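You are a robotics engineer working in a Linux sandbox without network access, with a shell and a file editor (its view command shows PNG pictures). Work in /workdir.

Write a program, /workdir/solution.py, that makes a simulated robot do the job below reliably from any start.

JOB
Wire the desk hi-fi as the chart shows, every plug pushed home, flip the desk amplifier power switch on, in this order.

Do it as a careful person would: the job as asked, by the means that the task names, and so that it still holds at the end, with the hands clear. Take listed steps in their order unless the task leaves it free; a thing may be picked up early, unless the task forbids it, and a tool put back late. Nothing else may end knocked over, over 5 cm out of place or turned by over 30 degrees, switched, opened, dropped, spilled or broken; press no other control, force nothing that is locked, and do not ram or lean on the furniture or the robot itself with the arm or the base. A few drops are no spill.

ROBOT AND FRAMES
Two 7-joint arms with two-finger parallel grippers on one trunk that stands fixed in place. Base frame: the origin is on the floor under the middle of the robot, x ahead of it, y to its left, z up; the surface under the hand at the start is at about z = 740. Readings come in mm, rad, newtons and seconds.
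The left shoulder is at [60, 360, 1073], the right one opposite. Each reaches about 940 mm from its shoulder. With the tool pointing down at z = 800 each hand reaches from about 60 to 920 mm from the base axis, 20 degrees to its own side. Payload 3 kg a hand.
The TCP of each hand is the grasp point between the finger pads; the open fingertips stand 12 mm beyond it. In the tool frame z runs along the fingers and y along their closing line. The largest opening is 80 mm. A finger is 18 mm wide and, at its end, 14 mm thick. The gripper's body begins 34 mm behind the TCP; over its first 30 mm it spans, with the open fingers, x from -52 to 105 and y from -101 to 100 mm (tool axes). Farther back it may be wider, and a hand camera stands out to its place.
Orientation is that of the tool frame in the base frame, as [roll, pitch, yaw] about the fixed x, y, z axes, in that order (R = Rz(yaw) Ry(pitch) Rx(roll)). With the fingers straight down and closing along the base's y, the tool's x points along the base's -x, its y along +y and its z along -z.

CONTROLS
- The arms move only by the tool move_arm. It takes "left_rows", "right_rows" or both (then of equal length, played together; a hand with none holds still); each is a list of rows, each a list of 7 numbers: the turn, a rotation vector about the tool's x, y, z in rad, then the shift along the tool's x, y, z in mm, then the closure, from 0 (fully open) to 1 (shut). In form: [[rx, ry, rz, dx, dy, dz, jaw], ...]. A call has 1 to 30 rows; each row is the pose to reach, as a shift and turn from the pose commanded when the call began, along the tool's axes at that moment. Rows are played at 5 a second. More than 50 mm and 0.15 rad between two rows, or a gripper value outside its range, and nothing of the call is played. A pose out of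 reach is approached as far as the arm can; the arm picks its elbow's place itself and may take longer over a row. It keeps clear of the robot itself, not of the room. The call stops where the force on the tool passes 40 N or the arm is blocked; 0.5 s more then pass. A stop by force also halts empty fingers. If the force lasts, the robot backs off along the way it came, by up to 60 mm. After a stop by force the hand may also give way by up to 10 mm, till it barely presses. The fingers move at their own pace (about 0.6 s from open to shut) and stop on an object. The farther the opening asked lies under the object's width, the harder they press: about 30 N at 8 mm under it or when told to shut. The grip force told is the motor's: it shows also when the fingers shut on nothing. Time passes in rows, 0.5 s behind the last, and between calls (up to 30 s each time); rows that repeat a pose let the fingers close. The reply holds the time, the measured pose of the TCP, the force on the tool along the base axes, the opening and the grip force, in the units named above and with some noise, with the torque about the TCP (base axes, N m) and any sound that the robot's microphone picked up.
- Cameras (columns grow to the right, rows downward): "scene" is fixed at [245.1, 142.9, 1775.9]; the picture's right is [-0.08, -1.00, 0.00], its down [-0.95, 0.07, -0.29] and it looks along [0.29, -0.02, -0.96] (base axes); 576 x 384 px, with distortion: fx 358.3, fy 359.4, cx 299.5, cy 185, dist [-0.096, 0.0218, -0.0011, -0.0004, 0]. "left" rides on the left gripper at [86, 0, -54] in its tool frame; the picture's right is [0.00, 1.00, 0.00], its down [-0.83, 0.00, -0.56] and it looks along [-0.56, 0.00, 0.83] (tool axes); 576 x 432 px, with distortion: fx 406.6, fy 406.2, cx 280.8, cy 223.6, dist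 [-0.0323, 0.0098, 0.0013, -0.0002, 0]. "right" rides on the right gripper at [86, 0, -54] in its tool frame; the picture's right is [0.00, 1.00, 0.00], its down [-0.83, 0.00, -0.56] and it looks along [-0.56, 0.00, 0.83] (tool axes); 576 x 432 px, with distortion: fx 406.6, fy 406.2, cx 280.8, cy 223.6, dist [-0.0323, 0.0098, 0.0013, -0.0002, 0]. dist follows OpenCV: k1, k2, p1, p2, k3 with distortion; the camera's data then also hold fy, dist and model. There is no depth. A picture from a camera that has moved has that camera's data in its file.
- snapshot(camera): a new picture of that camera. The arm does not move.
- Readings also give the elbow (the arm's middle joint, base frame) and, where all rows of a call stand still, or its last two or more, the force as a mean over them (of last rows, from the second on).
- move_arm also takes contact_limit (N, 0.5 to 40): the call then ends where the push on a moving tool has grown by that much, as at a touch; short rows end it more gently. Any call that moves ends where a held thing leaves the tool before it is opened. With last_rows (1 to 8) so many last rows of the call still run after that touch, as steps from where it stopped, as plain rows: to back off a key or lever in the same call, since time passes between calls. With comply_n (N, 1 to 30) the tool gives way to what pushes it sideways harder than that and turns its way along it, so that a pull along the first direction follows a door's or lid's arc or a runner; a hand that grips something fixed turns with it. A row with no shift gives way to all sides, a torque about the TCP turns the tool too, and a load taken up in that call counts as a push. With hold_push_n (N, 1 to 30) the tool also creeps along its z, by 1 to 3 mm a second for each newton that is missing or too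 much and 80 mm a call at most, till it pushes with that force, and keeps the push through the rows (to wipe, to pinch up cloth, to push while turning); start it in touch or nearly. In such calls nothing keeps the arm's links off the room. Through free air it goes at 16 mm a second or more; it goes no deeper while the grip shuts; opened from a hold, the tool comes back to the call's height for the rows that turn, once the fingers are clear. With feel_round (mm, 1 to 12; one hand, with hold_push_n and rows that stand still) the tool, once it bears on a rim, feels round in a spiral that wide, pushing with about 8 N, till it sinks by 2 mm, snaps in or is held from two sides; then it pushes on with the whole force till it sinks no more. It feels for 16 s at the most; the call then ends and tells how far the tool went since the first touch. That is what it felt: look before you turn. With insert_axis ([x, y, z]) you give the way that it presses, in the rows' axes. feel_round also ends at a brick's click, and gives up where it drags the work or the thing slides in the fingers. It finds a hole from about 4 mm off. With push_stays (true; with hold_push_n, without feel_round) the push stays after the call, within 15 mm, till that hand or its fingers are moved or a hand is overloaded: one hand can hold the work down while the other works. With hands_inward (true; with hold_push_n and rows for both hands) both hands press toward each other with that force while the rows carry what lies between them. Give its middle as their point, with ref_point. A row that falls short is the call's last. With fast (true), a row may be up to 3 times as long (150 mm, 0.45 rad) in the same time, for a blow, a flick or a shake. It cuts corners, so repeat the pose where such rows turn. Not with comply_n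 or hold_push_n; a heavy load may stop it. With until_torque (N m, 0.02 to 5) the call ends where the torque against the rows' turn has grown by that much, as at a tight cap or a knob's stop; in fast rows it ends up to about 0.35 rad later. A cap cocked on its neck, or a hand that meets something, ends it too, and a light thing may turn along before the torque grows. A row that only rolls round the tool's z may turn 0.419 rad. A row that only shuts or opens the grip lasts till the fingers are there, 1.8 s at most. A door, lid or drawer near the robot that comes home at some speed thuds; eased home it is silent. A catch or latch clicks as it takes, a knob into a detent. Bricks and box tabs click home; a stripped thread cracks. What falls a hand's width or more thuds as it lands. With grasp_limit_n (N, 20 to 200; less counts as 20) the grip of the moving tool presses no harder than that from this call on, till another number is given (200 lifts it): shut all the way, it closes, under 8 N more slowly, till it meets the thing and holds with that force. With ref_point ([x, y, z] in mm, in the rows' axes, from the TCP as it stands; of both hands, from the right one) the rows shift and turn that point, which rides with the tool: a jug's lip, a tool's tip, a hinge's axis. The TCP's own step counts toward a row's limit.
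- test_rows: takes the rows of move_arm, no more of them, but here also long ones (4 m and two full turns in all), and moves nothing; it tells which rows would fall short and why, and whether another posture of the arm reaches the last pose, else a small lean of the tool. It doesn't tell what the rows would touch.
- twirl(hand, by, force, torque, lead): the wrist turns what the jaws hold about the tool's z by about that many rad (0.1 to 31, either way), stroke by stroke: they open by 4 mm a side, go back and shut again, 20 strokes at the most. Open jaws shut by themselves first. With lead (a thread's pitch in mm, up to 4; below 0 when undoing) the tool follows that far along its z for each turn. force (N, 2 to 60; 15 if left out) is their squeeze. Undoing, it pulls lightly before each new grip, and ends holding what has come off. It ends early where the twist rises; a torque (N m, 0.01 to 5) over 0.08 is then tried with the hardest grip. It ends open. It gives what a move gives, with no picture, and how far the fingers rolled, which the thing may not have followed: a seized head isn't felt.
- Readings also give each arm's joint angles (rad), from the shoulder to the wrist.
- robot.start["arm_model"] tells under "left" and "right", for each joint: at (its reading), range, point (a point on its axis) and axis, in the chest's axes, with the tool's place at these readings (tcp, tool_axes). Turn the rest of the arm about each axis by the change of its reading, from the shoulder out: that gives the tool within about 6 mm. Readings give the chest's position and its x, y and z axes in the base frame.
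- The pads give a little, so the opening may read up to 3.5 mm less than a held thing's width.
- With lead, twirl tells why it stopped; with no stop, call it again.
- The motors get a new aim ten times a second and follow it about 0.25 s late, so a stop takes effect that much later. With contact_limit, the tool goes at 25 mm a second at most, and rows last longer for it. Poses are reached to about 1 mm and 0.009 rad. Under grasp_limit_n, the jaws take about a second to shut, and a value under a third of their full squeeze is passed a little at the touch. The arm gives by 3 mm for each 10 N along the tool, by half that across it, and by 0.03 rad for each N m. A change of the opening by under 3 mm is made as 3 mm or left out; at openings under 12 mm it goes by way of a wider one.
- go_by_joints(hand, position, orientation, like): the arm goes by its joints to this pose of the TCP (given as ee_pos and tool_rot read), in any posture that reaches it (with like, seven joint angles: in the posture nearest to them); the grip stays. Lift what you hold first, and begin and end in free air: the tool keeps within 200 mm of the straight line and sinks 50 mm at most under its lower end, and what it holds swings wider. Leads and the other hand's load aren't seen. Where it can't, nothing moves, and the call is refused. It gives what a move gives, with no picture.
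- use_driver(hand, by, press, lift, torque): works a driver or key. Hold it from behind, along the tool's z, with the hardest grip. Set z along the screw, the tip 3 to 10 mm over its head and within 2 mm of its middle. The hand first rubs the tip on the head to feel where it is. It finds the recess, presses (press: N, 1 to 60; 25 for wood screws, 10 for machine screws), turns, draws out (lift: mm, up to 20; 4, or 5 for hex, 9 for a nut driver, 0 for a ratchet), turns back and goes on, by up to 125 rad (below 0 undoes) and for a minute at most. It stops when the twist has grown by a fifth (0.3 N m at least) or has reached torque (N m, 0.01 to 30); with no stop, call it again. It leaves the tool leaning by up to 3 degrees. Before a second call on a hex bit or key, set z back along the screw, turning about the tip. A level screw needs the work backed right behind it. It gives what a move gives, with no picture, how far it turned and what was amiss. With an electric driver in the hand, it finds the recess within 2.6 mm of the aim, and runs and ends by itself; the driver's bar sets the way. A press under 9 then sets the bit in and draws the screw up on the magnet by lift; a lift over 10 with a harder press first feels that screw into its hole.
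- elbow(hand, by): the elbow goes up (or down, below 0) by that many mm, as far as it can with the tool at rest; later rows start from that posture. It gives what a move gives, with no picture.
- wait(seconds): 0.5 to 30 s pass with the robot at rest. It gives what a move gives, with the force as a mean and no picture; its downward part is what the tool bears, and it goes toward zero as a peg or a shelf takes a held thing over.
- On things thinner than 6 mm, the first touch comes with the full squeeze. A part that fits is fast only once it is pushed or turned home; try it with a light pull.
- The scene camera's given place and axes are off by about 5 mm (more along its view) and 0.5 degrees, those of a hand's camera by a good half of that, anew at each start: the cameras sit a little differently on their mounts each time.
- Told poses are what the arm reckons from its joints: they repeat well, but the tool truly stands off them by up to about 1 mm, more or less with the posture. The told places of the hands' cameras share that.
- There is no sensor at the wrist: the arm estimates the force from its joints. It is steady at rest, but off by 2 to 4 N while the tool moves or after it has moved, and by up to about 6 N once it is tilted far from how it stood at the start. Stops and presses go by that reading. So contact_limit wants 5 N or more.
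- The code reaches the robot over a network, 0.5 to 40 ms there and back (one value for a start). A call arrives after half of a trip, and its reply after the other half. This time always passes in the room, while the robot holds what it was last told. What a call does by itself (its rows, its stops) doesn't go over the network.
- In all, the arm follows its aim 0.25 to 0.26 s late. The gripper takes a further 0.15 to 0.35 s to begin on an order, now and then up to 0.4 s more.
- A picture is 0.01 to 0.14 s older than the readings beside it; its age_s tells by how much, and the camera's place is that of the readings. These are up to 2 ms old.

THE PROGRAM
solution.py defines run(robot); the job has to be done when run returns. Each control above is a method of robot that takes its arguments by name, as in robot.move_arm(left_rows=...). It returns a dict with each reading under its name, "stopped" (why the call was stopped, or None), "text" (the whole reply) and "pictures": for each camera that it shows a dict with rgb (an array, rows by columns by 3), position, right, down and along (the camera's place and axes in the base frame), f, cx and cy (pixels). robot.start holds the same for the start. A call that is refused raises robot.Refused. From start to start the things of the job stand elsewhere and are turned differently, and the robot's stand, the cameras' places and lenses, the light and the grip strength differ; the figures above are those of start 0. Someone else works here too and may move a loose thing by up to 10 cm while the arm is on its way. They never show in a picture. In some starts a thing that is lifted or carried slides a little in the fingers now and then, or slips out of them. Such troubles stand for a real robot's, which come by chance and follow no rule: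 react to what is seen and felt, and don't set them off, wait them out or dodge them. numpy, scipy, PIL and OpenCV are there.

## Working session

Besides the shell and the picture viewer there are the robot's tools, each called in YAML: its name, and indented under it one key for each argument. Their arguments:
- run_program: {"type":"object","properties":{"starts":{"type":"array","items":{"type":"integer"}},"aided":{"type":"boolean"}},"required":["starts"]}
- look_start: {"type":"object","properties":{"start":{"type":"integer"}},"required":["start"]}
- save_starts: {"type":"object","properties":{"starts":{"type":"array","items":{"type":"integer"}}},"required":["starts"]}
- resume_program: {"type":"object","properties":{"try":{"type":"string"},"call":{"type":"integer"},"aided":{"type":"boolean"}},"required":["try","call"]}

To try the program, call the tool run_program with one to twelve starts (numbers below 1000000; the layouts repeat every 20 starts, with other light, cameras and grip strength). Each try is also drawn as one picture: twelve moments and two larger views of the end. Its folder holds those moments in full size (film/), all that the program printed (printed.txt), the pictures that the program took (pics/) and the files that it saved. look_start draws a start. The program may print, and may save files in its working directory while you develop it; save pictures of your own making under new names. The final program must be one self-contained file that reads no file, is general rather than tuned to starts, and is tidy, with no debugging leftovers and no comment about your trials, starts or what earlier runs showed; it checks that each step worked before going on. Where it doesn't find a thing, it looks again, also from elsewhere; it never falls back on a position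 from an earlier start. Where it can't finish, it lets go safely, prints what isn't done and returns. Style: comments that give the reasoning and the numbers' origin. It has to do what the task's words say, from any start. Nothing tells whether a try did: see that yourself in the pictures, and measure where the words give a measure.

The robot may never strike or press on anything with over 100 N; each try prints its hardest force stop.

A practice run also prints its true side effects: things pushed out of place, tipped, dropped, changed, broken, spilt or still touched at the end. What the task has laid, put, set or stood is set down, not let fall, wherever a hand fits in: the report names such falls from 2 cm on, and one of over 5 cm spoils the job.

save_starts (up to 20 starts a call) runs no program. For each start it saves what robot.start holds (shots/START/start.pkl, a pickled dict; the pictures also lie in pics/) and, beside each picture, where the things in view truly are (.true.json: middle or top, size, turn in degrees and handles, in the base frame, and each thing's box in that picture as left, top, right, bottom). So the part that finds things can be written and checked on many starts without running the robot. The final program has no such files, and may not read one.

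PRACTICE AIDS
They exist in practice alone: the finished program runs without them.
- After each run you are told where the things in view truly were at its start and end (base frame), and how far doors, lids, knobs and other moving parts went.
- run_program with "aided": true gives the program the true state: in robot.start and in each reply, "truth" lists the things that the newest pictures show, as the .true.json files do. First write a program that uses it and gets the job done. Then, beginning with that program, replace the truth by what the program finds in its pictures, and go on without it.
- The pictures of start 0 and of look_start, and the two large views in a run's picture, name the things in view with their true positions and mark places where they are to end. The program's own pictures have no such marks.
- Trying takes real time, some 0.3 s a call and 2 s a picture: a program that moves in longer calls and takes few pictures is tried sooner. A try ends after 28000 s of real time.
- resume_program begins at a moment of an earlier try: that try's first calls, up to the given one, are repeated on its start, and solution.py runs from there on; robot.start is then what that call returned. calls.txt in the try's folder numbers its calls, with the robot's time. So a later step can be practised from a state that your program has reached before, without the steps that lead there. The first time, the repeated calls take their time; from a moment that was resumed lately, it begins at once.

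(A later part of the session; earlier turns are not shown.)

View /workdir/view/a.png

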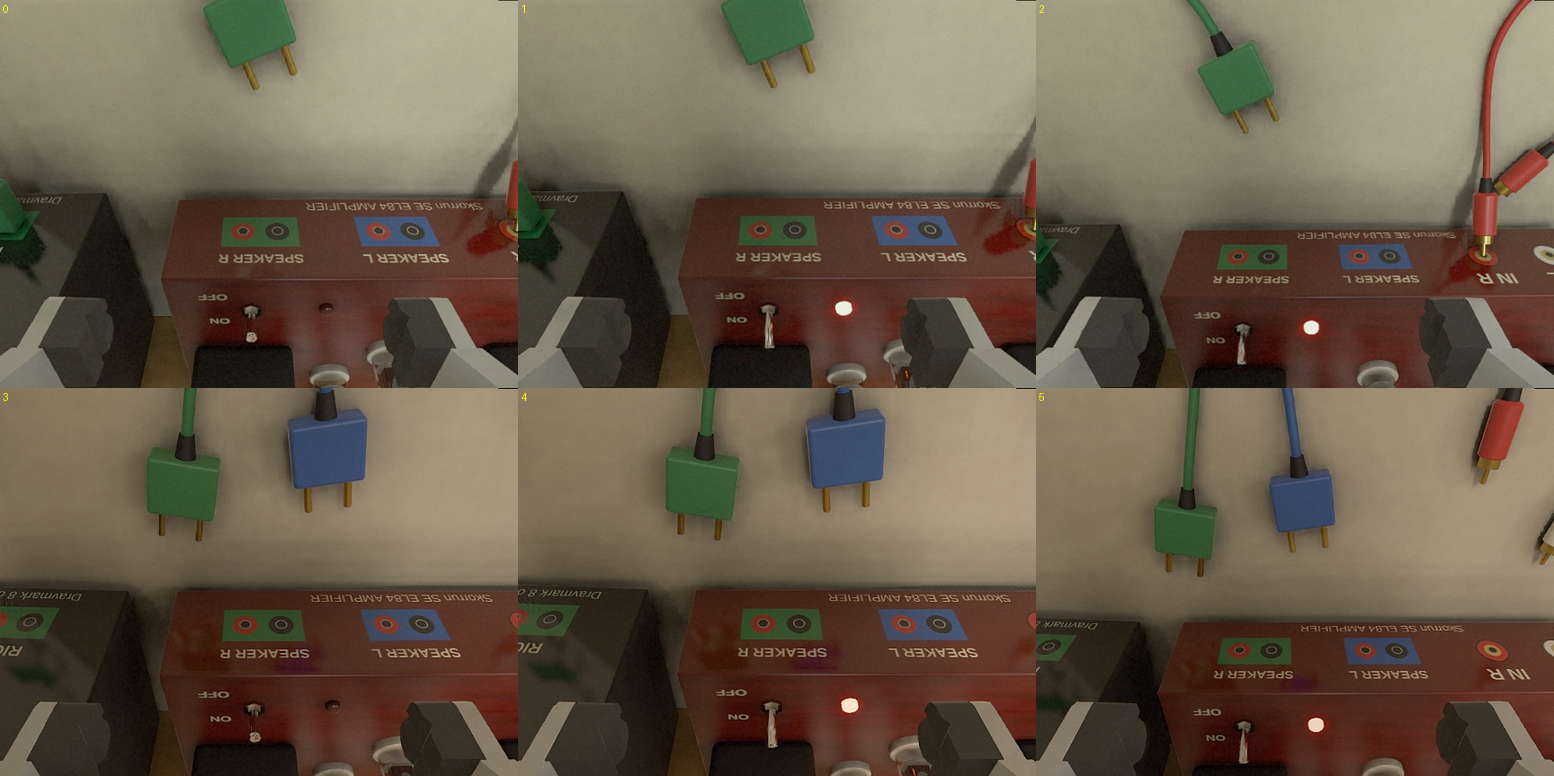

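```bash
cd /workdir && wc -l src/*.py && cat src/a_head.py src/e_arm.py
```

```text
  154 src/a_head.py
  279 src/b_see.py
  178 src/c_plugs.py
  170 src/d_plan.py
  122 src/e_arm.py
  402 src/f_job.py
 1305 total
"""Wire the desk hi-fi as its chart shows, then switch the amplifier on.

The chart joins each lead to the two sockets that bear its colour. For every socket the
robot finds a plug of that colour from above, measures the socket from the front, takes
the plug, measures how it sits in the fingers, feels it into the hole and looks whether
it is home. A plug that cannot be taken where it lies is first moved to a free spot.

Lengths are in mm, forces in N and angles in degrees unless said otherwise. The frame of
a plug has x along its pins, that of a box has x into its socket face; both have z up.
"""
import itertools
import re
from collections import namedtuple

import cv2
import numpy as np
from scipy.optimize import least_squares
from scipy.spatial.transform import Rotation

# ---------------------------------------------------------------------------------------
# The hi-fi. Sizes are measured on the parts; where they stand is found anew in each run.
# ---------------------------------------------------------------------------------------

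DESK = 740.0
LYING = DESK + 7.0              # axis of a lying plug: both kinds are 14 thick
SOCKET_HEIGHT = DESK + 36.3
FACE_FOOT = DESK + 8.0          # the boxes stand on a recessed plinth
BOX_DEPTH = 150.0

# Along a plug's axis, from its middle: the black strain relief runs from -reach to rear,
# the coloured body on to front, the brass on to reach. The box's face is at seat when the
# plug is home. The TCP goes at grip, the fingers leaning forward by tilt: so the hand
# stays clear of the box when the plug is home, and the hand camera clear of the desk.
Kind = namedtuple('Kind', 'width reach rear front seat pins relief grip tilt')
PHONO = Kind(14.0, 24.5, -14.5, 11.5, 15.5, (0.0,), 4.0, -5.5, 22.0)
BANANA = Kind(32.0, 27.0, -17.0, 11.0, 11.0, (-9.5, 9.5), 4.6, -18.0, 27.0)
KINDS = {'orange': PHONO, 'white': PHONO, 'red': PHONO, 'green': BANANA, 'blue': BANANA}

# sockets: colour -> place to the left of the face's middle. tone: see View.
# extras: what stands on top, as (x from, x to, y from, y to, height over the desk).
BoxType = namedtuple('BoxType', 'width height tone sockets extras')
BOX_TYPES = {
    'amplifier': BoxType(260, 70, (0.63, -0.1, -1.27),
                         {'white': 105.0, 'red': 63.0, 'blue': -5.0, 'green': -80.0},
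                         [(55, 150, -50, 50, 142), (55, 150, -130, 130, 112)]),
    'converter': BoxType(140, 66, (-0.02, 0.07, -0.1),
                         {'orange': 42.5, 'white': -3.5, 'red': -46.0}, [(50, 110, -30, 30, 120)]),
    'player': BoxType(150, 69, (-0.03, 0.1, -0.83), {'orange': -35.0}, []),
    'left speaker': BoxType(110, 190, (0.03, -0.06, -1.45), {'blue': 0.0}, []),
    'right speaker': BoxType(110, 190, (0.03, -0.06, -1.45), {'green': 0.0}, []),
}

# The chart. Each lead's first socket is the one from which its other plug, trailing along,
# comes to lie in the open. Blue is last, since once plugged in it runs past all the others.
CHART = {
    'orange': ('converter', 'player'),
    'white': ('converter', 'amplifier'),
    'red': ('amplifier', 'converter'),
    'green': ('amplifier', 'right speaker'),
    'blue': ('left speaker', 'amplifier'),
}

# The power switch is a lever on the amplifier's top: its pivot in that box's frame, its
# length, and how far it leans from upright (towards the face when off, away when on).
SWITCH_PIVOT = np.array([27.0, -85.0, DESK + 70 - SOCKET_HEIGHT])
SWITCH_LENGTH = 15.0
SWITCH_LEAN = 18.0

UP = np.array([0.0, 0.0, 1.0])


class Pose:
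    """A frame, given by its origin and the matrix whose columns are its axes."""

    def __init__(self, origin, axes=np.eye(3)):
        self.origin = np.array(origin, float)
        self.axes = axes

    def __call__(self, points):
        return np.asarray(points, float) @ self.axes.T + self.origin

    def __matmul__(self, inner):
        return Pose(self(inner.origin), self.axes @ inner.axes)

    def inverse(self):
        return Pose(-self.origin @ self.axes, self.axes.T)

    def shifted(self, by):
        return Pose(self.origin + by, self.axes)

    @property
    def heading(self):
        """Read off the y axis, which stays level in plugs, boxes and tools alike."""
        return float(np.degrees(np.arctan2(-self.axes[0, 1], self.axes[1, 1])))


def turn(heading, pitch=0.0):
    """Axes of a thing that points along heading, its nose lowered by pitch."""
    return Rotation.from_euler('ZY', [heading, pitch], degrees=True).as_matrix()


def ahead(heading):
    return turn(heading)[:, 0]


def tool_pose(origin, heading, tilt):
    """Fingers down, leaning along heading by tilt, with the camera behind them."""
    return Pose(origin, turn(heading, -tilt) @ np.diag([-1.0, 1.0, -1.0]))


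def wrap(angle):
    return (angle + 180.0) % 360.0 - 180.0


def grid(*axes):
    """All combinations of the given values, one to a row."""
    return np.stack(np.meshgrid(*axes, indexing='ij'), -1).reshape(-1, len(axes)).astype(float)


def circle(radius, count):
    angles = np.linspace(0, 2 * np.pi, count, endpoint=False)
    return radius * np.c_[np.cos(angles), np.sin(angles)]


def ramp(values, start, end):
    """0 at start, 1 at end."""
    return np.clip((values - start) / (end - start), 0.0, 1.0)


class Box:
    """A box of the hi-fi; its pose has the origin mid-face at the height of the sockets."""

    def __init__(self, name, pose):
        self.name, self.pose, self.type = name, pose, BOX_TYPES[name]
        self.filled = {}        # colour -> pose of the plug that is home there

    def socket(self, colour):
        return self.pose @ Pose([0, self.type.sockets[colour], 0])

    def seat(self, colour):
        """The pose of a plug that is home."""
        return self.socket(colour) @ Pose([-KINDS[colour].seat, 0, 0])

    def blocks(self, plugs=True):
        """The room it takes up, as (x from, x to, y from, y to, height over the desk)."""
        half = self.type.width / 2
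        blocks = [(0, BOX_DEPTH, -half, half, self.type.height), *self.type.extras]
        for colour in self.filled if plugs else ():
            kind, y = KINDS[colour], self.type.sockets[colour]
            blocks.append((-kind.seat - kind.reach, 0, y - kind.width / 2, y + kind.width / 2,
                           SOCKET_HEIGHT + 7 - DESK))
        return np.array(blocks, float)


# ---------------------------------------------------------------------------------------
# Moving
# ---------------------------------------------------------------------------------------

class Setback(Exception):
    """A step did not work; the hand is got clear, and the job goes on with a new look."""


class Arm:
    """One arm with its gripper and camera."""

    def __init__(self, robot, side):
        self.robot, self.side, self.reading = robot, side, robot.start
        self.sign = 1 if side == 'left' else -1
        self.asked = self.opening
        told = robot.start['pictures'][side]
        axes = np.array([told['right'], told['down'], told['along']], float).T
        self.mount = self.told_mount = self.pose.inverse() @ Pose(told['position'], axes)
        self.load = ()          # points of the held plug in the tool frame

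    @property
    def pose(self):
        return Pose(self.reading[self.side + '_ee_pos'],
                    Rotation.from_euler('xyz', self.reading[self.side + '_tool_rot']).as_matrix())

    @property
    def opening(self):
        return float(self.reading[self.side + '_opening'])

    @property
    def force(self):
        return np.array(self.reading[self.side + '_ft_force'], float)

    @property
    def heard_snap(self):
        return bool(re.search(r'heard:.*(snap|click)', self.reading['text']))

    def rows(self, start, poses):
        steps = [start.inverse() @ pose for pose in poses]
        closure = float(np.clip(1 - self.asked / 80, 0, 1))
        return [[*Rotation.from_matrix(step.axes).as_rotvec().tolist(), *step.origin.tolist(), closure]
                for step in steps]

    def play(self, rows, **options):
        self.reading = self.robot.move_arm(**{self.side + '_rows': rows}, **options)
        return self.reading['stopped']

    def move(self, *poses, step=45.0, touch=None):
        """Go through the poses, easing into each, at `step` mm a row at most.

        With touch (N) the move ends at a contact and tells so; other stops are setbacks.
        """
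        start = last = self.pose
        path = []
        for pose in poses:
            shift, turning = distances(last, pose)
            shares = np.linspace(0, 1, 2 + int(1.5 * max(shift / step, turning / 0.14)))[1:]
            path += between(last, pose, shares if touch else shares * shares * (3 - 2 * shares))
            last = pose
        path += [last] * (not touch)       # a picture may be 0.14 s old, so end at rest
        while path:
            part, path = path[:30], path[30:]
            stopped = self.play(self.rows(start, part), **({'contact_limit': touch} if touch else {}))
            if stopped and touch and 'force' in stopped:
                return True
            if stopped:
                raise Setback(stopped)
            start = part[-1]
        shift, turning = distances(self.pose, last)
        if shift > 12 or turning > 0.1:
            raise Setback(f'the {self.side} hand fell short of its aim')
        return False

    def travel(self, boxes, goal, opening=None):
        """Go to a pose by a way that keeps the hand and its load off the boxes."""
        self.asked = self.asked if opening is None else opening
        points = np.vstack([hand_points(self.opening, self.load), hand_points(max(self.asked, self.opening))])
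        self.move(*route(boxes, self.pose, goal, points), step=25.0 if len(self.load) else 45.0)

    def unwind(self):
        """Back to the posture of the start, the tool staying put: over many moves the elbow creeps inwards."""
        like = np.array(self.robot.start[self.side + '_joint angles'])
        if abs(self.reading[self.side + '_joint angles'] - like)[[0, 2, 4]].max() > 0.9:
            self.reading = self.robot.go_by_joints(
                hand=self.side, position=self.pose.origin.tolist(), like=like.tolist(),
                orientation=list(self.reading[self.side + '_tool_rot']))

    def reaches(self, *poses):
        text = self.robot.test_rows(**{self.side + '_rows': self.rows(self.pose, poses)})['text']
        return text.startswith('every row is in reach')

    def grip(self, opening):
        """Work the jaws alone; the rows outlast their delay (0.75 s) and their travel."""
        self.asked = opening
        if self.play(self.rows(self.pose, [self.pose] * 4)):
            raise Setback(self.reading['stopped'])

    def lower(self, goal):
        """Go down to a pose, the last 18 mm by feel; tells how far above it the hand ended.

        Jaws that move while they bear on a cord wedge it under a fingertip, so after any
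        touch the hand rises till it bears on nothing.
        """
        if self.pose.origin[2] > goal.origin[2] + 19:
            self.move(goal.shifted(18 * UP), step=20.0)
        free = self.force[2]
        touched = self.move(goal, step=5.0, touch=6.0)
        for _ in range(5):
            push = self.force[2] - free
            if not touched and push < 3.5:
                break
            self.move(self.pose.shifted(UP * (0.8 + 0.3 * max(push, 0))))      # the arm gives 0.3 mm per N
            touched = False
        return self.pose.origin[2] - goal.origin[2]

    def picture(self):
        return self.robot.snapshot(camera=self.side)['pictures'][self.side]

    def view(self):
        return View(self.picture(), self.pose, self.mount, self.opening)
```

```bash
cd /workdir && cat src/f_job.py
```

```text
# ---------------------------------------------------------------------------------------
# The job
# ---------------------------------------------------------------------------------------

class Job:
    def __init__(self, robot):
        self.robot = robot
        self.arms = {side: Arm(robot, side) for side in ('left', 'right')}
        self.arm = self.arms['right']
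        self.boxes = {}
        self.failed_grasps = []
        self.missed_plug = Pose([0, 0, 0])
        self.switched_on = False

    # -- hands ---------------------------------------------------------------------------

    def park(self, arm):
        """High up before its own shoulder, out of the other hand's way."""
        rest = tool_pose([400, 390 * arm.sign, 1080], 0, 0)
        if distances(arm.pose, rest)[0] > 20:
            arm.travel(self.boxes, rest, 80)
            self.attempt(arm.unwind)

    def use(self, arm):
        self.arm = arm
        self.park(self.other_arm)
        return arm

    @property
    def other_arm(self):
        return self.arms['left' if self.arm.side == 'right' else 'right']

    def arm_for(self, place):
        """Both hands reach to 50 past the middle; more of the sockets lie on the left."""
        return self.arms['left' if place[1] > 20 else 'right']

    def get_clear(self):
        """After a setback: set down what is held, and rise off the desk."""
        arm = self.arm
        if arm.asked == 0 and arm.opening > 2 and len(arm.load):
            back = max(0.0, arm.pose.origin[0] - self.face_x(arm.pose.origin) + 90)
            x, y, _ = arm.pose.origin
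            self.set_down(gripping_pose(Pose([x - back, y, LYING], turn(arm.pose.heading)), 0, PHONO.tilt))
        arm.load = ()
        if arm.pose.origin[2] < HOVER + 20:
            arm.travel(self.boxes, arm.pose.shifted([-15, 0, HOVER + 25 - arm.pose.origin[2]]))

    # -- looking -------------------------------------------------------------------------

    def face_x(self, place):
        """x of the foremost box face within the hand's half width of a place."""
        gaps = {box: abs(box.pose.origin[1] - place[1]) - box.type.width / 2 for box in self.boxes.values()}
        return min(box.pose.origin[0] for box, gap in gaps.items() if gap <= max(100, min(gaps.values())))

    def survey(self, names):
        """Find boxes from high up, where each camera sees 700 mm of the row; else from other places."""
        missing = list(names)
        for x, left_y, right_y in ((410, 300, -200), (470, 450, -330), (350, 200, -90)):
            views = []
            for side, y in (('right', right_y), ('left', left_y)):
                self.arms[side].travel(self.boxes, tool_pose([x, y, 1080], 0, 5), 80)
                views.append(self.arms[side].view())
            for name in list(missing):
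                box = self.boxes.get(name) or Box(name, None)
                empty = [colour for colour in box.type.sockets if colour not in box.filled]
                pose = find_box(views, name, empty, [other for other in self.boxes.values() if other is not box])
                if pose:
                    box.pose, self.boxes[name] = pose, box
                    missing.remove(name)
            if not missing:
                return
        raise Setback('not found: ' + ', '.join(missing))

    def calibrate(self, arm):
        """Look at the pads against the desk; elsewhere if leads behind them spoil their outline."""
        for y in (300, 360, 420, 240):
            y *= arm.sign
            arm.travel(self.boxes, tool_pose([self.face_x([0, y]) - 150, y, 900], 0, -30), 80)
            mount = calibrate_mount(arm.picture(), arm.told_mount, arm.opening)
            if mount:
                arm.mount = mount
                return
        print(f'The {arm.side} camera is used as told: its pads did not show clearly.')

    def look_down(self, place):
        """A map from 320 above a place; the hand stays 40 over the speakers and short of the chart."""
        x = np.clip(place[0] + 35, 380, self.face_x(place) - 60)
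        self.arm.travel(self.boxes, tool_pose([x, place[1], DESK + 230], 0, -28), 80)
        return DeskMap(self.arm.view(), self.boxes)

    def look_at_socket(self, socket, aside=0.0):
        """From so near that what is left of the camera's error counts for little."""
        self.arm.travel(self.boxes, tool_pose(socket([-62, aside, 60]), socket.heading, 8), 80)
        return self.arm.view()

    def find_plug(self, colour, box):
        """The loose plug that goes to this socket, and the map it was seen in; else None."""
        socket = box.socket(colour).origin
        other_end = next(self.boxes[name] for name in CHART[colour] if name != box.name)
        other_y = other_end.socket(colour).origin[1]
        towards = np.sign(other_y - socket[1])
        middle = socket + [-125, towards * 40, 0]
        for offset in ((0, 0), (-110, 0), (0, -130), (0, 130), (-110, -150), (-110, 150), (0, -300), (0, 300)):
            place = middle + [*offset, 0]
            if not self.arm.reaches(tool_pose([place[0], place[1], DESK + 230], 0, -28)):
                self.use(self.other_arm)
            for _ in range(3):
                desk = self.look_down(place)
                plugs = desk.plugs(colour)
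                if not plugs:
                    break
                plug = min(plugs, key=lambda plug: towards * plug.origin[1])    # so the cord does not cross itself
                # Off the picture's middle, heights show as shifts and the plug's surroundings are cut off.
                if abs(plug.origin[1] - desk.view.camera.origin[1]) < 80 and plug.origin[0] > desk.view.camera.origin[0] - 70:
                    return plug, desk
                place = plug.origin
        return None

    def locate_socket(self, colour, box):
        """Measure the socket anew, with the hand that will fill it."""
        for aside in (0, 25, -25, None):
            if aside is None:
                arm = self.arm
                self.survey([box.name])
                self.use(arm)
            pose = measure_socket(self.look_at_socket(box.socket(colour), aside or 0), box, colour)
            if pose:
                box.pose = pose
                return
        raise Setback(f'the {colour} socket of the {box.name} does not show')

    def sticks_out(self, colour, box):
        """How far a plug stands out from its seat; None if the socket is empty, NaN if neither shows."""
        seat = box.filled[colour]
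        for aside in (0, 25, -25):
            view = self.look_at_socket(seat @ Pose([KINDS[colour].seat, 0, 0]), aside)
            if measure_socket(view, box, colour):
                return None
            plug = fit_plug(view, colour, seat @ Pose([-3, 0, 0]), (9, 3, 0, 3, 0), (0.5, 0.5, 1, 3, 1))
            if plug:
                return -seat.inverse()(plug.origin)[0]
        return np.nan

    # -- handling plugs ------------------------------------------------------------------

    def choose_grasp(self, desk, colour, plug, box, firm_only):
        """The best grasp that a hand reaches and that has not failed before; else None."""
        def penalty(grasp):
            return sum(15 for tool in self.failed_grasps
                       if distances(tool, grasp.tool)[0] < 5 and distances(tool, grasp.tool)[1] < 0.1)

        grasps = [grasp for grasp in plan_grasps(desk, colour, plug, box.seat(colour)) if grasp.firm or not firm_only]
        grasps.sort(key=lambda grasp: grasp.cost + penalty(grasp))
        distinct = list({(round(grasp.tool.heading), grasp.firm): grasp for grasp in reversed(grasps)}.values())
        distinct.sort(key=lambda grasp: grasp.cost + penalty(grasp))
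        at_socket = tool_pose(box.socket(colour)([-20, 0, 8]), box.pose.heading, KINDS[colour].tilt)
        for firm in (True, False):
            for arm in (self.arm, self.other_arm):
                for grasp in distinct:
                    if grasp.firm or not firm:
                        self.use(arm)
                        if arm.reaches(grasp.tool.shifted(45 * UP), grasp.tool, *[at_socket] * firm):
                            return grasp._replace(firm=firm)
            if firm_only:
                break
        return None

    def take(self, colour, plug, grasp):
        """Grasp a lying plug and lift it; gives its pose in the tool frame."""
        arm, kind, tool = self.arm, KINDS[colour], grasp.tool
        arm.travel(self.boxes, tool.shifted(UP * (HOVER + 10 - tool.origin[2])), max(grasp.opening, 40))
        # The plug may have been moved meanwhile. From here its side shows better than from
        # above, but a raised plug looks further ahead than it is.
        seen = fit_plug(arm.view(), colour, plug, (8, 4, 0, 6, 0), (1, 0.7, 1, 3, 1), doubts=(2, 3, 1, 5, 1))
        # If it is missed twice in one place, it has stayed there and only a cord hides it.
        if not seen and distances(plug, self.missed_plug)[0] > 4:
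            self.missed_plug = plug
            raise Setback(f'the {colour} plug does not show where it was')
        x, y, _ = plug.inverse()((seen or plug).origin)
        shift = plug.axes @ [np.clip(x, -2, 1), y, 0]
        plug, tool = plug.shifted(shift), tool.shifted(shift)
        arm.grip(grasp.opening)
        self.failed_grasps.append(tool)
        short = arm.lower(tool)
        if tool([0, 0, 12.2])[2] + short > DESK + 12:
            raise Setback(f'the fingers met something above the {colour} plug')
        arm.grip(0)
        # The pads give, so a plug reads up to 3.5 under its width.
        if not kind.width - 4 < arm.opening < kind.width + 1:
            arm.grip(grasp.opening)
            raise Setback(f'the fingers did not close squarely on the {colour} plug')
        self.failed_grasps.pop()
        along = (plug.origin - arm.pose.origin) @ ahead(arm.pose.heading)
        x, y, _ = arm.pose.origin + along * ahead(arm.pose.heading)
        held = arm.pose.inverse() @ Pose([x, y, LYING], turn(arm.pose.heading))
        arm.load = [held(part) for part in plug_parts(kind)]
        self.lift()
        return held, short < 2

    def lift(self):
        """Up to the hover height, first backing out from under a box's edge or a plug in it."""
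        arm = self.arm
        points = hand_points(arm.opening, arm.load)
        for back in (0, 15, 30, 50):
            out = arm.pose.shifted(-back * ahead(arm.pose.heading) + UP * min(back, 1))
            rise = between(out, out.shifted(UP * (HOVER + 10 - out.origin[2])), np.linspace(0, 1, 8))
            if clearance(self.boxes, np.array([pose(points) for pose in rise])).min() > 4:
                break
        arm.move(*[out] * (back > 0), rise[-1], step=15.0)

    def set_down(self, tool):
        """Lay the held plug on the desk and let go of it."""
        arm = self.arm
        arm.travel(self.boxes, tool.shifted(30 * UP))
        arm.lower(tool.shifted(UP))
        arm.grip(arm.opening + 12)
        arm.load = ()
        arm.move(arm.pose.shifted(UP * (HOVER + 10 - arm.pose.origin[2])), step=20.0)

    def measure_hold(self, colour, box, held, aside):
        """The plug's pose in the fingers, seen before its socket against the desk; None if hidden."""
        arm, socket = self.arm, box.socket(colour)
        x = min(socket.origin[0], self.face_x(socket.origin) + 10) - 100
        arm.travel(self.boxes, tool_pose([x, socket.origin[1] + aside, HOVER + 12], socket.heading, -12))
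        if arm.opening < KINDS[colour].width - 4:
            arm.load = ()
            raise Setback(f'the {colour} plug slipped out of the fingers')
        view = arm.view()
        plug = fit_held_plug(view, colour, view.tool @ held)
        return plug and view.tool.inverse() @ plug

    def push(self, seat, **options):
        """Push along a socket's axis, with more than the 25 N that plugs take; tells what was heard."""
        arm = self.arm
        inward = (arm.pose.axes.T @ seat.axes[:, 0]).tolist()
        arm.play(arm.rows(arm.pose, [arm.pose] * 10), hold_push_n=29, insert_axis=inward, **options)
        return arm.heard_snap

    def insert(self, colour, box, gripped):
        """Feel the held plug into its socket and let go of it; tells whether it snapped home."""
        arm, kind, seat = self.arm, KINDS[colour], box.seat(colour)
        inward, pin = seat.axes[:, 0], kind.reach - kind.seat
        for go, (aside, rise) in enumerate(((0, 0), (15, -2), (-15, 2))):
            held = self.measure_hold(colour, box, gripped, aside)
            if not held and go:     # at first it may only be a cord lying across that hides it
                raise Setback(f'the {colour} plug has turned in the fingers')
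            held = held or gripped
            arm.load = [held(part) for part in plug_parts(kind)]
            home = seat @ held.inverse()
            if clearance(self.boxes, home(hand_points(arm.opening))) < 0 or home(HAND_HULL)[:, 2].min() < DESK + 15:
                raise Setback(f'the {colour} plug sits too askew in the fingers')
            # The face's distance is the least sure of all measures, to about 5.
            arm.travel(self.boxes, home.shifted(-(pin + 22) * inward))
            arm.move(home.shifted(-(pin + 9) * inward + rise * UP), step=8.0)
            snapped = self.push(seat, feel_round=4)
            if not snapped and 'sank' in (arm.reading['stopped'] or ''):
                view = arm.view()
                plug = fit_held_plug(view, colour, view.tool @ held)
                entered = plug and abs(plug.origin[2] - SOCKET_HEIGHT) < 4 and abs(plug.axes[2, 0]) < 0.17
            else:
                entered = snapped
            if entered:
                snapped = snapped or self.push(seat)
                self.let_go(colour, box, seat)
                return snapped
            arm.move(arm.pose.shifted(-25 * inward), step=8.0)
        raise Setback(f'the {colour} plug did not find its socket')

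    def let_go(self, colour, box, seat):
        arm = self.arm
        arm.grip(KINDS[colour].width + 11)
        arm.load = ()
        box.filled[colour] = seat
        arm.move(arm.pose.shifted(-4 * seat.axes[:, 0] + 30 * UP), step=15.0)

    def press_home(self, colour, box, out):
        """Push on the back of a plug's body, the fingers round its strain relief: so they cannot slip."""
        arm, kind, seat = self.arm, KINDS[colour], box.filled[colour]
        # The fingers' leading corners are 13 ahead of the TCP and 7 to 8 under it.
        tool = tool_pose(seat([kind.rear - out - 13 - 4, 0, 7]), seat.heading, kind.tilt)
        arm.travel(self.boxes, tool.shifted(30 * UP), 24)
        if arm.lower(tool) > 4:
            raise Setback(f'the fingers met something above the {colour} plug')
        arm.grip(2 * kind.relief + 1)
        snapped = self.push(seat)
        arm.move(arm.pose.shifted(-12 * seat.axes[:, 0]), step=5.0)
        arm.grip(24)
        arm.move(arm.pose.shifted(30 * UP), step=15.0)
        return snapped

    def confirm(self, colour, box, snapped=True):
        """See that a plug is home; press it if there is a doubt, strike it off if it has gone."""
        out = self.sticks_out(colour, box)
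        if out is None:
            del box.filled[colour]
            raise Setback(f'the {colour} plug is not in the {box.name}')
        if not (snapped and out < 2.5):       # 2.5 is what the look is good for
            self.press_home(colour, box, np.nan_to_num(out, nan=3.0))

    def connect(self, colour, box, firm_only):
        """One go at a socket. False if its plug cannot be got at; then nothing was touched."""
        self.use(self.arm_for(box.socket(colour).origin))
        found = self.find_plug(colour, box)
        if not found:
            return False
        plug, desk = found
        grasp = self.choose_grasp(desk, colour, plug, box, firm_only)
        if not grasp:
            return False
        if grasp.firm:
            self.locate_socket(colour, box)
        held, deep = self.take(colour, plug, grasp)
        if not (grasp.firm and deep):
            self.set_down(free_spot(desk, colour, plug, box.seat(colour)) @ held.inverse())
            return True
        self.confirm(colour, box, self.insert(colour, box, held))
        return True

    # -- the steps in their order --------------------------------------------------------

    def open_sockets(self):
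        """The empty sockets in the chart's order, those of half-wired leads first."""
        sockets = [(colour, self.boxes[name]) for colour, names in CHART.items() for name in names]
        begun = {colour for colour, box in sockets if colour in box.filled}
        return sorted(((colour, box) for colour, box in sockets if colour not in box.filled),
                      key=lambda socket: socket[0] not in begun)

    def wire_next(self):
        """Fill the next socket whose plug lies free; if none does, move a plug to where it will."""
        sockets = self.open_sockets()
        colour = sockets[0][0]
        begun = sum(other == colour for other, _ in sockets) == 1
        near = [socket for socket in sockets if socket[0] != 'blue' or colour == 'blue']
        for firm_only, choice in ((True, [] if begun else near), (False, sockets)):
            if any(self.connect(*socket, firm_only) for socket in choice):
                return
        raise Setback('no plug can be got at')

    def check_wiring(self):
        """Look at every plug once more: a later cord may have pulled at it."""
        for box in sorted(self.boxes.values(), key=lambda box: -box.pose.origin[1]):
            for colour in sorted(box.filled, key=lambda colour: -box.type.sockets[colour]):
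                self.use(self.arm_for(box.socket(colour).origin))
                self.confirm(colour, box)

    def flip_switch(self):
        """Push the lever away with the back of a shut finger.

        The hand is turned a quarter, so that its width does not meet the right speaker.
        """
        amplifier = self.boxes['amplifier'].pose
        arm = self.use(self.arm_for(amplifier(SWITCH_PIVOT)))
        pivot, inward = amplifier(SWITCH_PIVOT), amplifier.axes[:, 0]
        self.look_at_socket(Pose(pivot - 20 * inward, amplifier.axes))
        # The fingertips pass 8 over the pivot; the finger's back is 14 ahead of the TCP.
        start = tool_pose(pivot - 30 * inward + 20.5 * UP, amplifier.heading - 90, 0)
        arm.travel(self.boxes, start.shifted(-40 * inward + 15 * UP), 0)
        arm.move(start, step=15.0)
        for k in range(14):
            arm.move(start.shifted((6 + k) * inward))
            print(k, arm.pose.origin - pivot, arm.force, [l for l in arm.reading['text'].split('\n') if 'heard' in l])
        arm.move(start.shifted(-20 * inward + 15 * UP), step=15.0)
        self.look_at_socket(Pose(pivot - 20 * inward, amplifier.axes))
        self.switched_on = True

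    def step(self):
        if len(self.boxes) < len(BOX_TYPES):
            self.survey([name for name in BOX_TYPES if name not in self.boxes])
            for arm in self.arms.values():
                self.calibrate(arm)
        elif self.open_sockets():
            self.wire_next()
        else:
            self.check_wiring()
            self.flip_switch()

    def attempt(self, action, *arguments):
        try:
            action(*arguments)
            return True
        except (Setback, self.robot.Refused) as trouble:
            print('Setback:', trouble)
            return False

    def run(self):
        setbacks = 0
        for _ in range(60):     # twelve steps would do; the rest is for moving plugs and new tries
            if self.switched_on or setbacks >= 20:
                break
            if not self.attempt(self.step):
                setbacks += 1
                self.attempt(self.get_clear)
        for arm in self.arms.values():
            self.attempt(self.park, arm)
        if len(self.boxes) == len(BOX_TYPES):
            for colour, box in self.open_sockets():
                print(f'Not done: the {colour} plug is not in the {box.name}.')
        print('Wired and switched on.' if self.switched_on else 'Not done: the amplifier is not switched on.')


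def run(robot):
    Job(robot).run()
```

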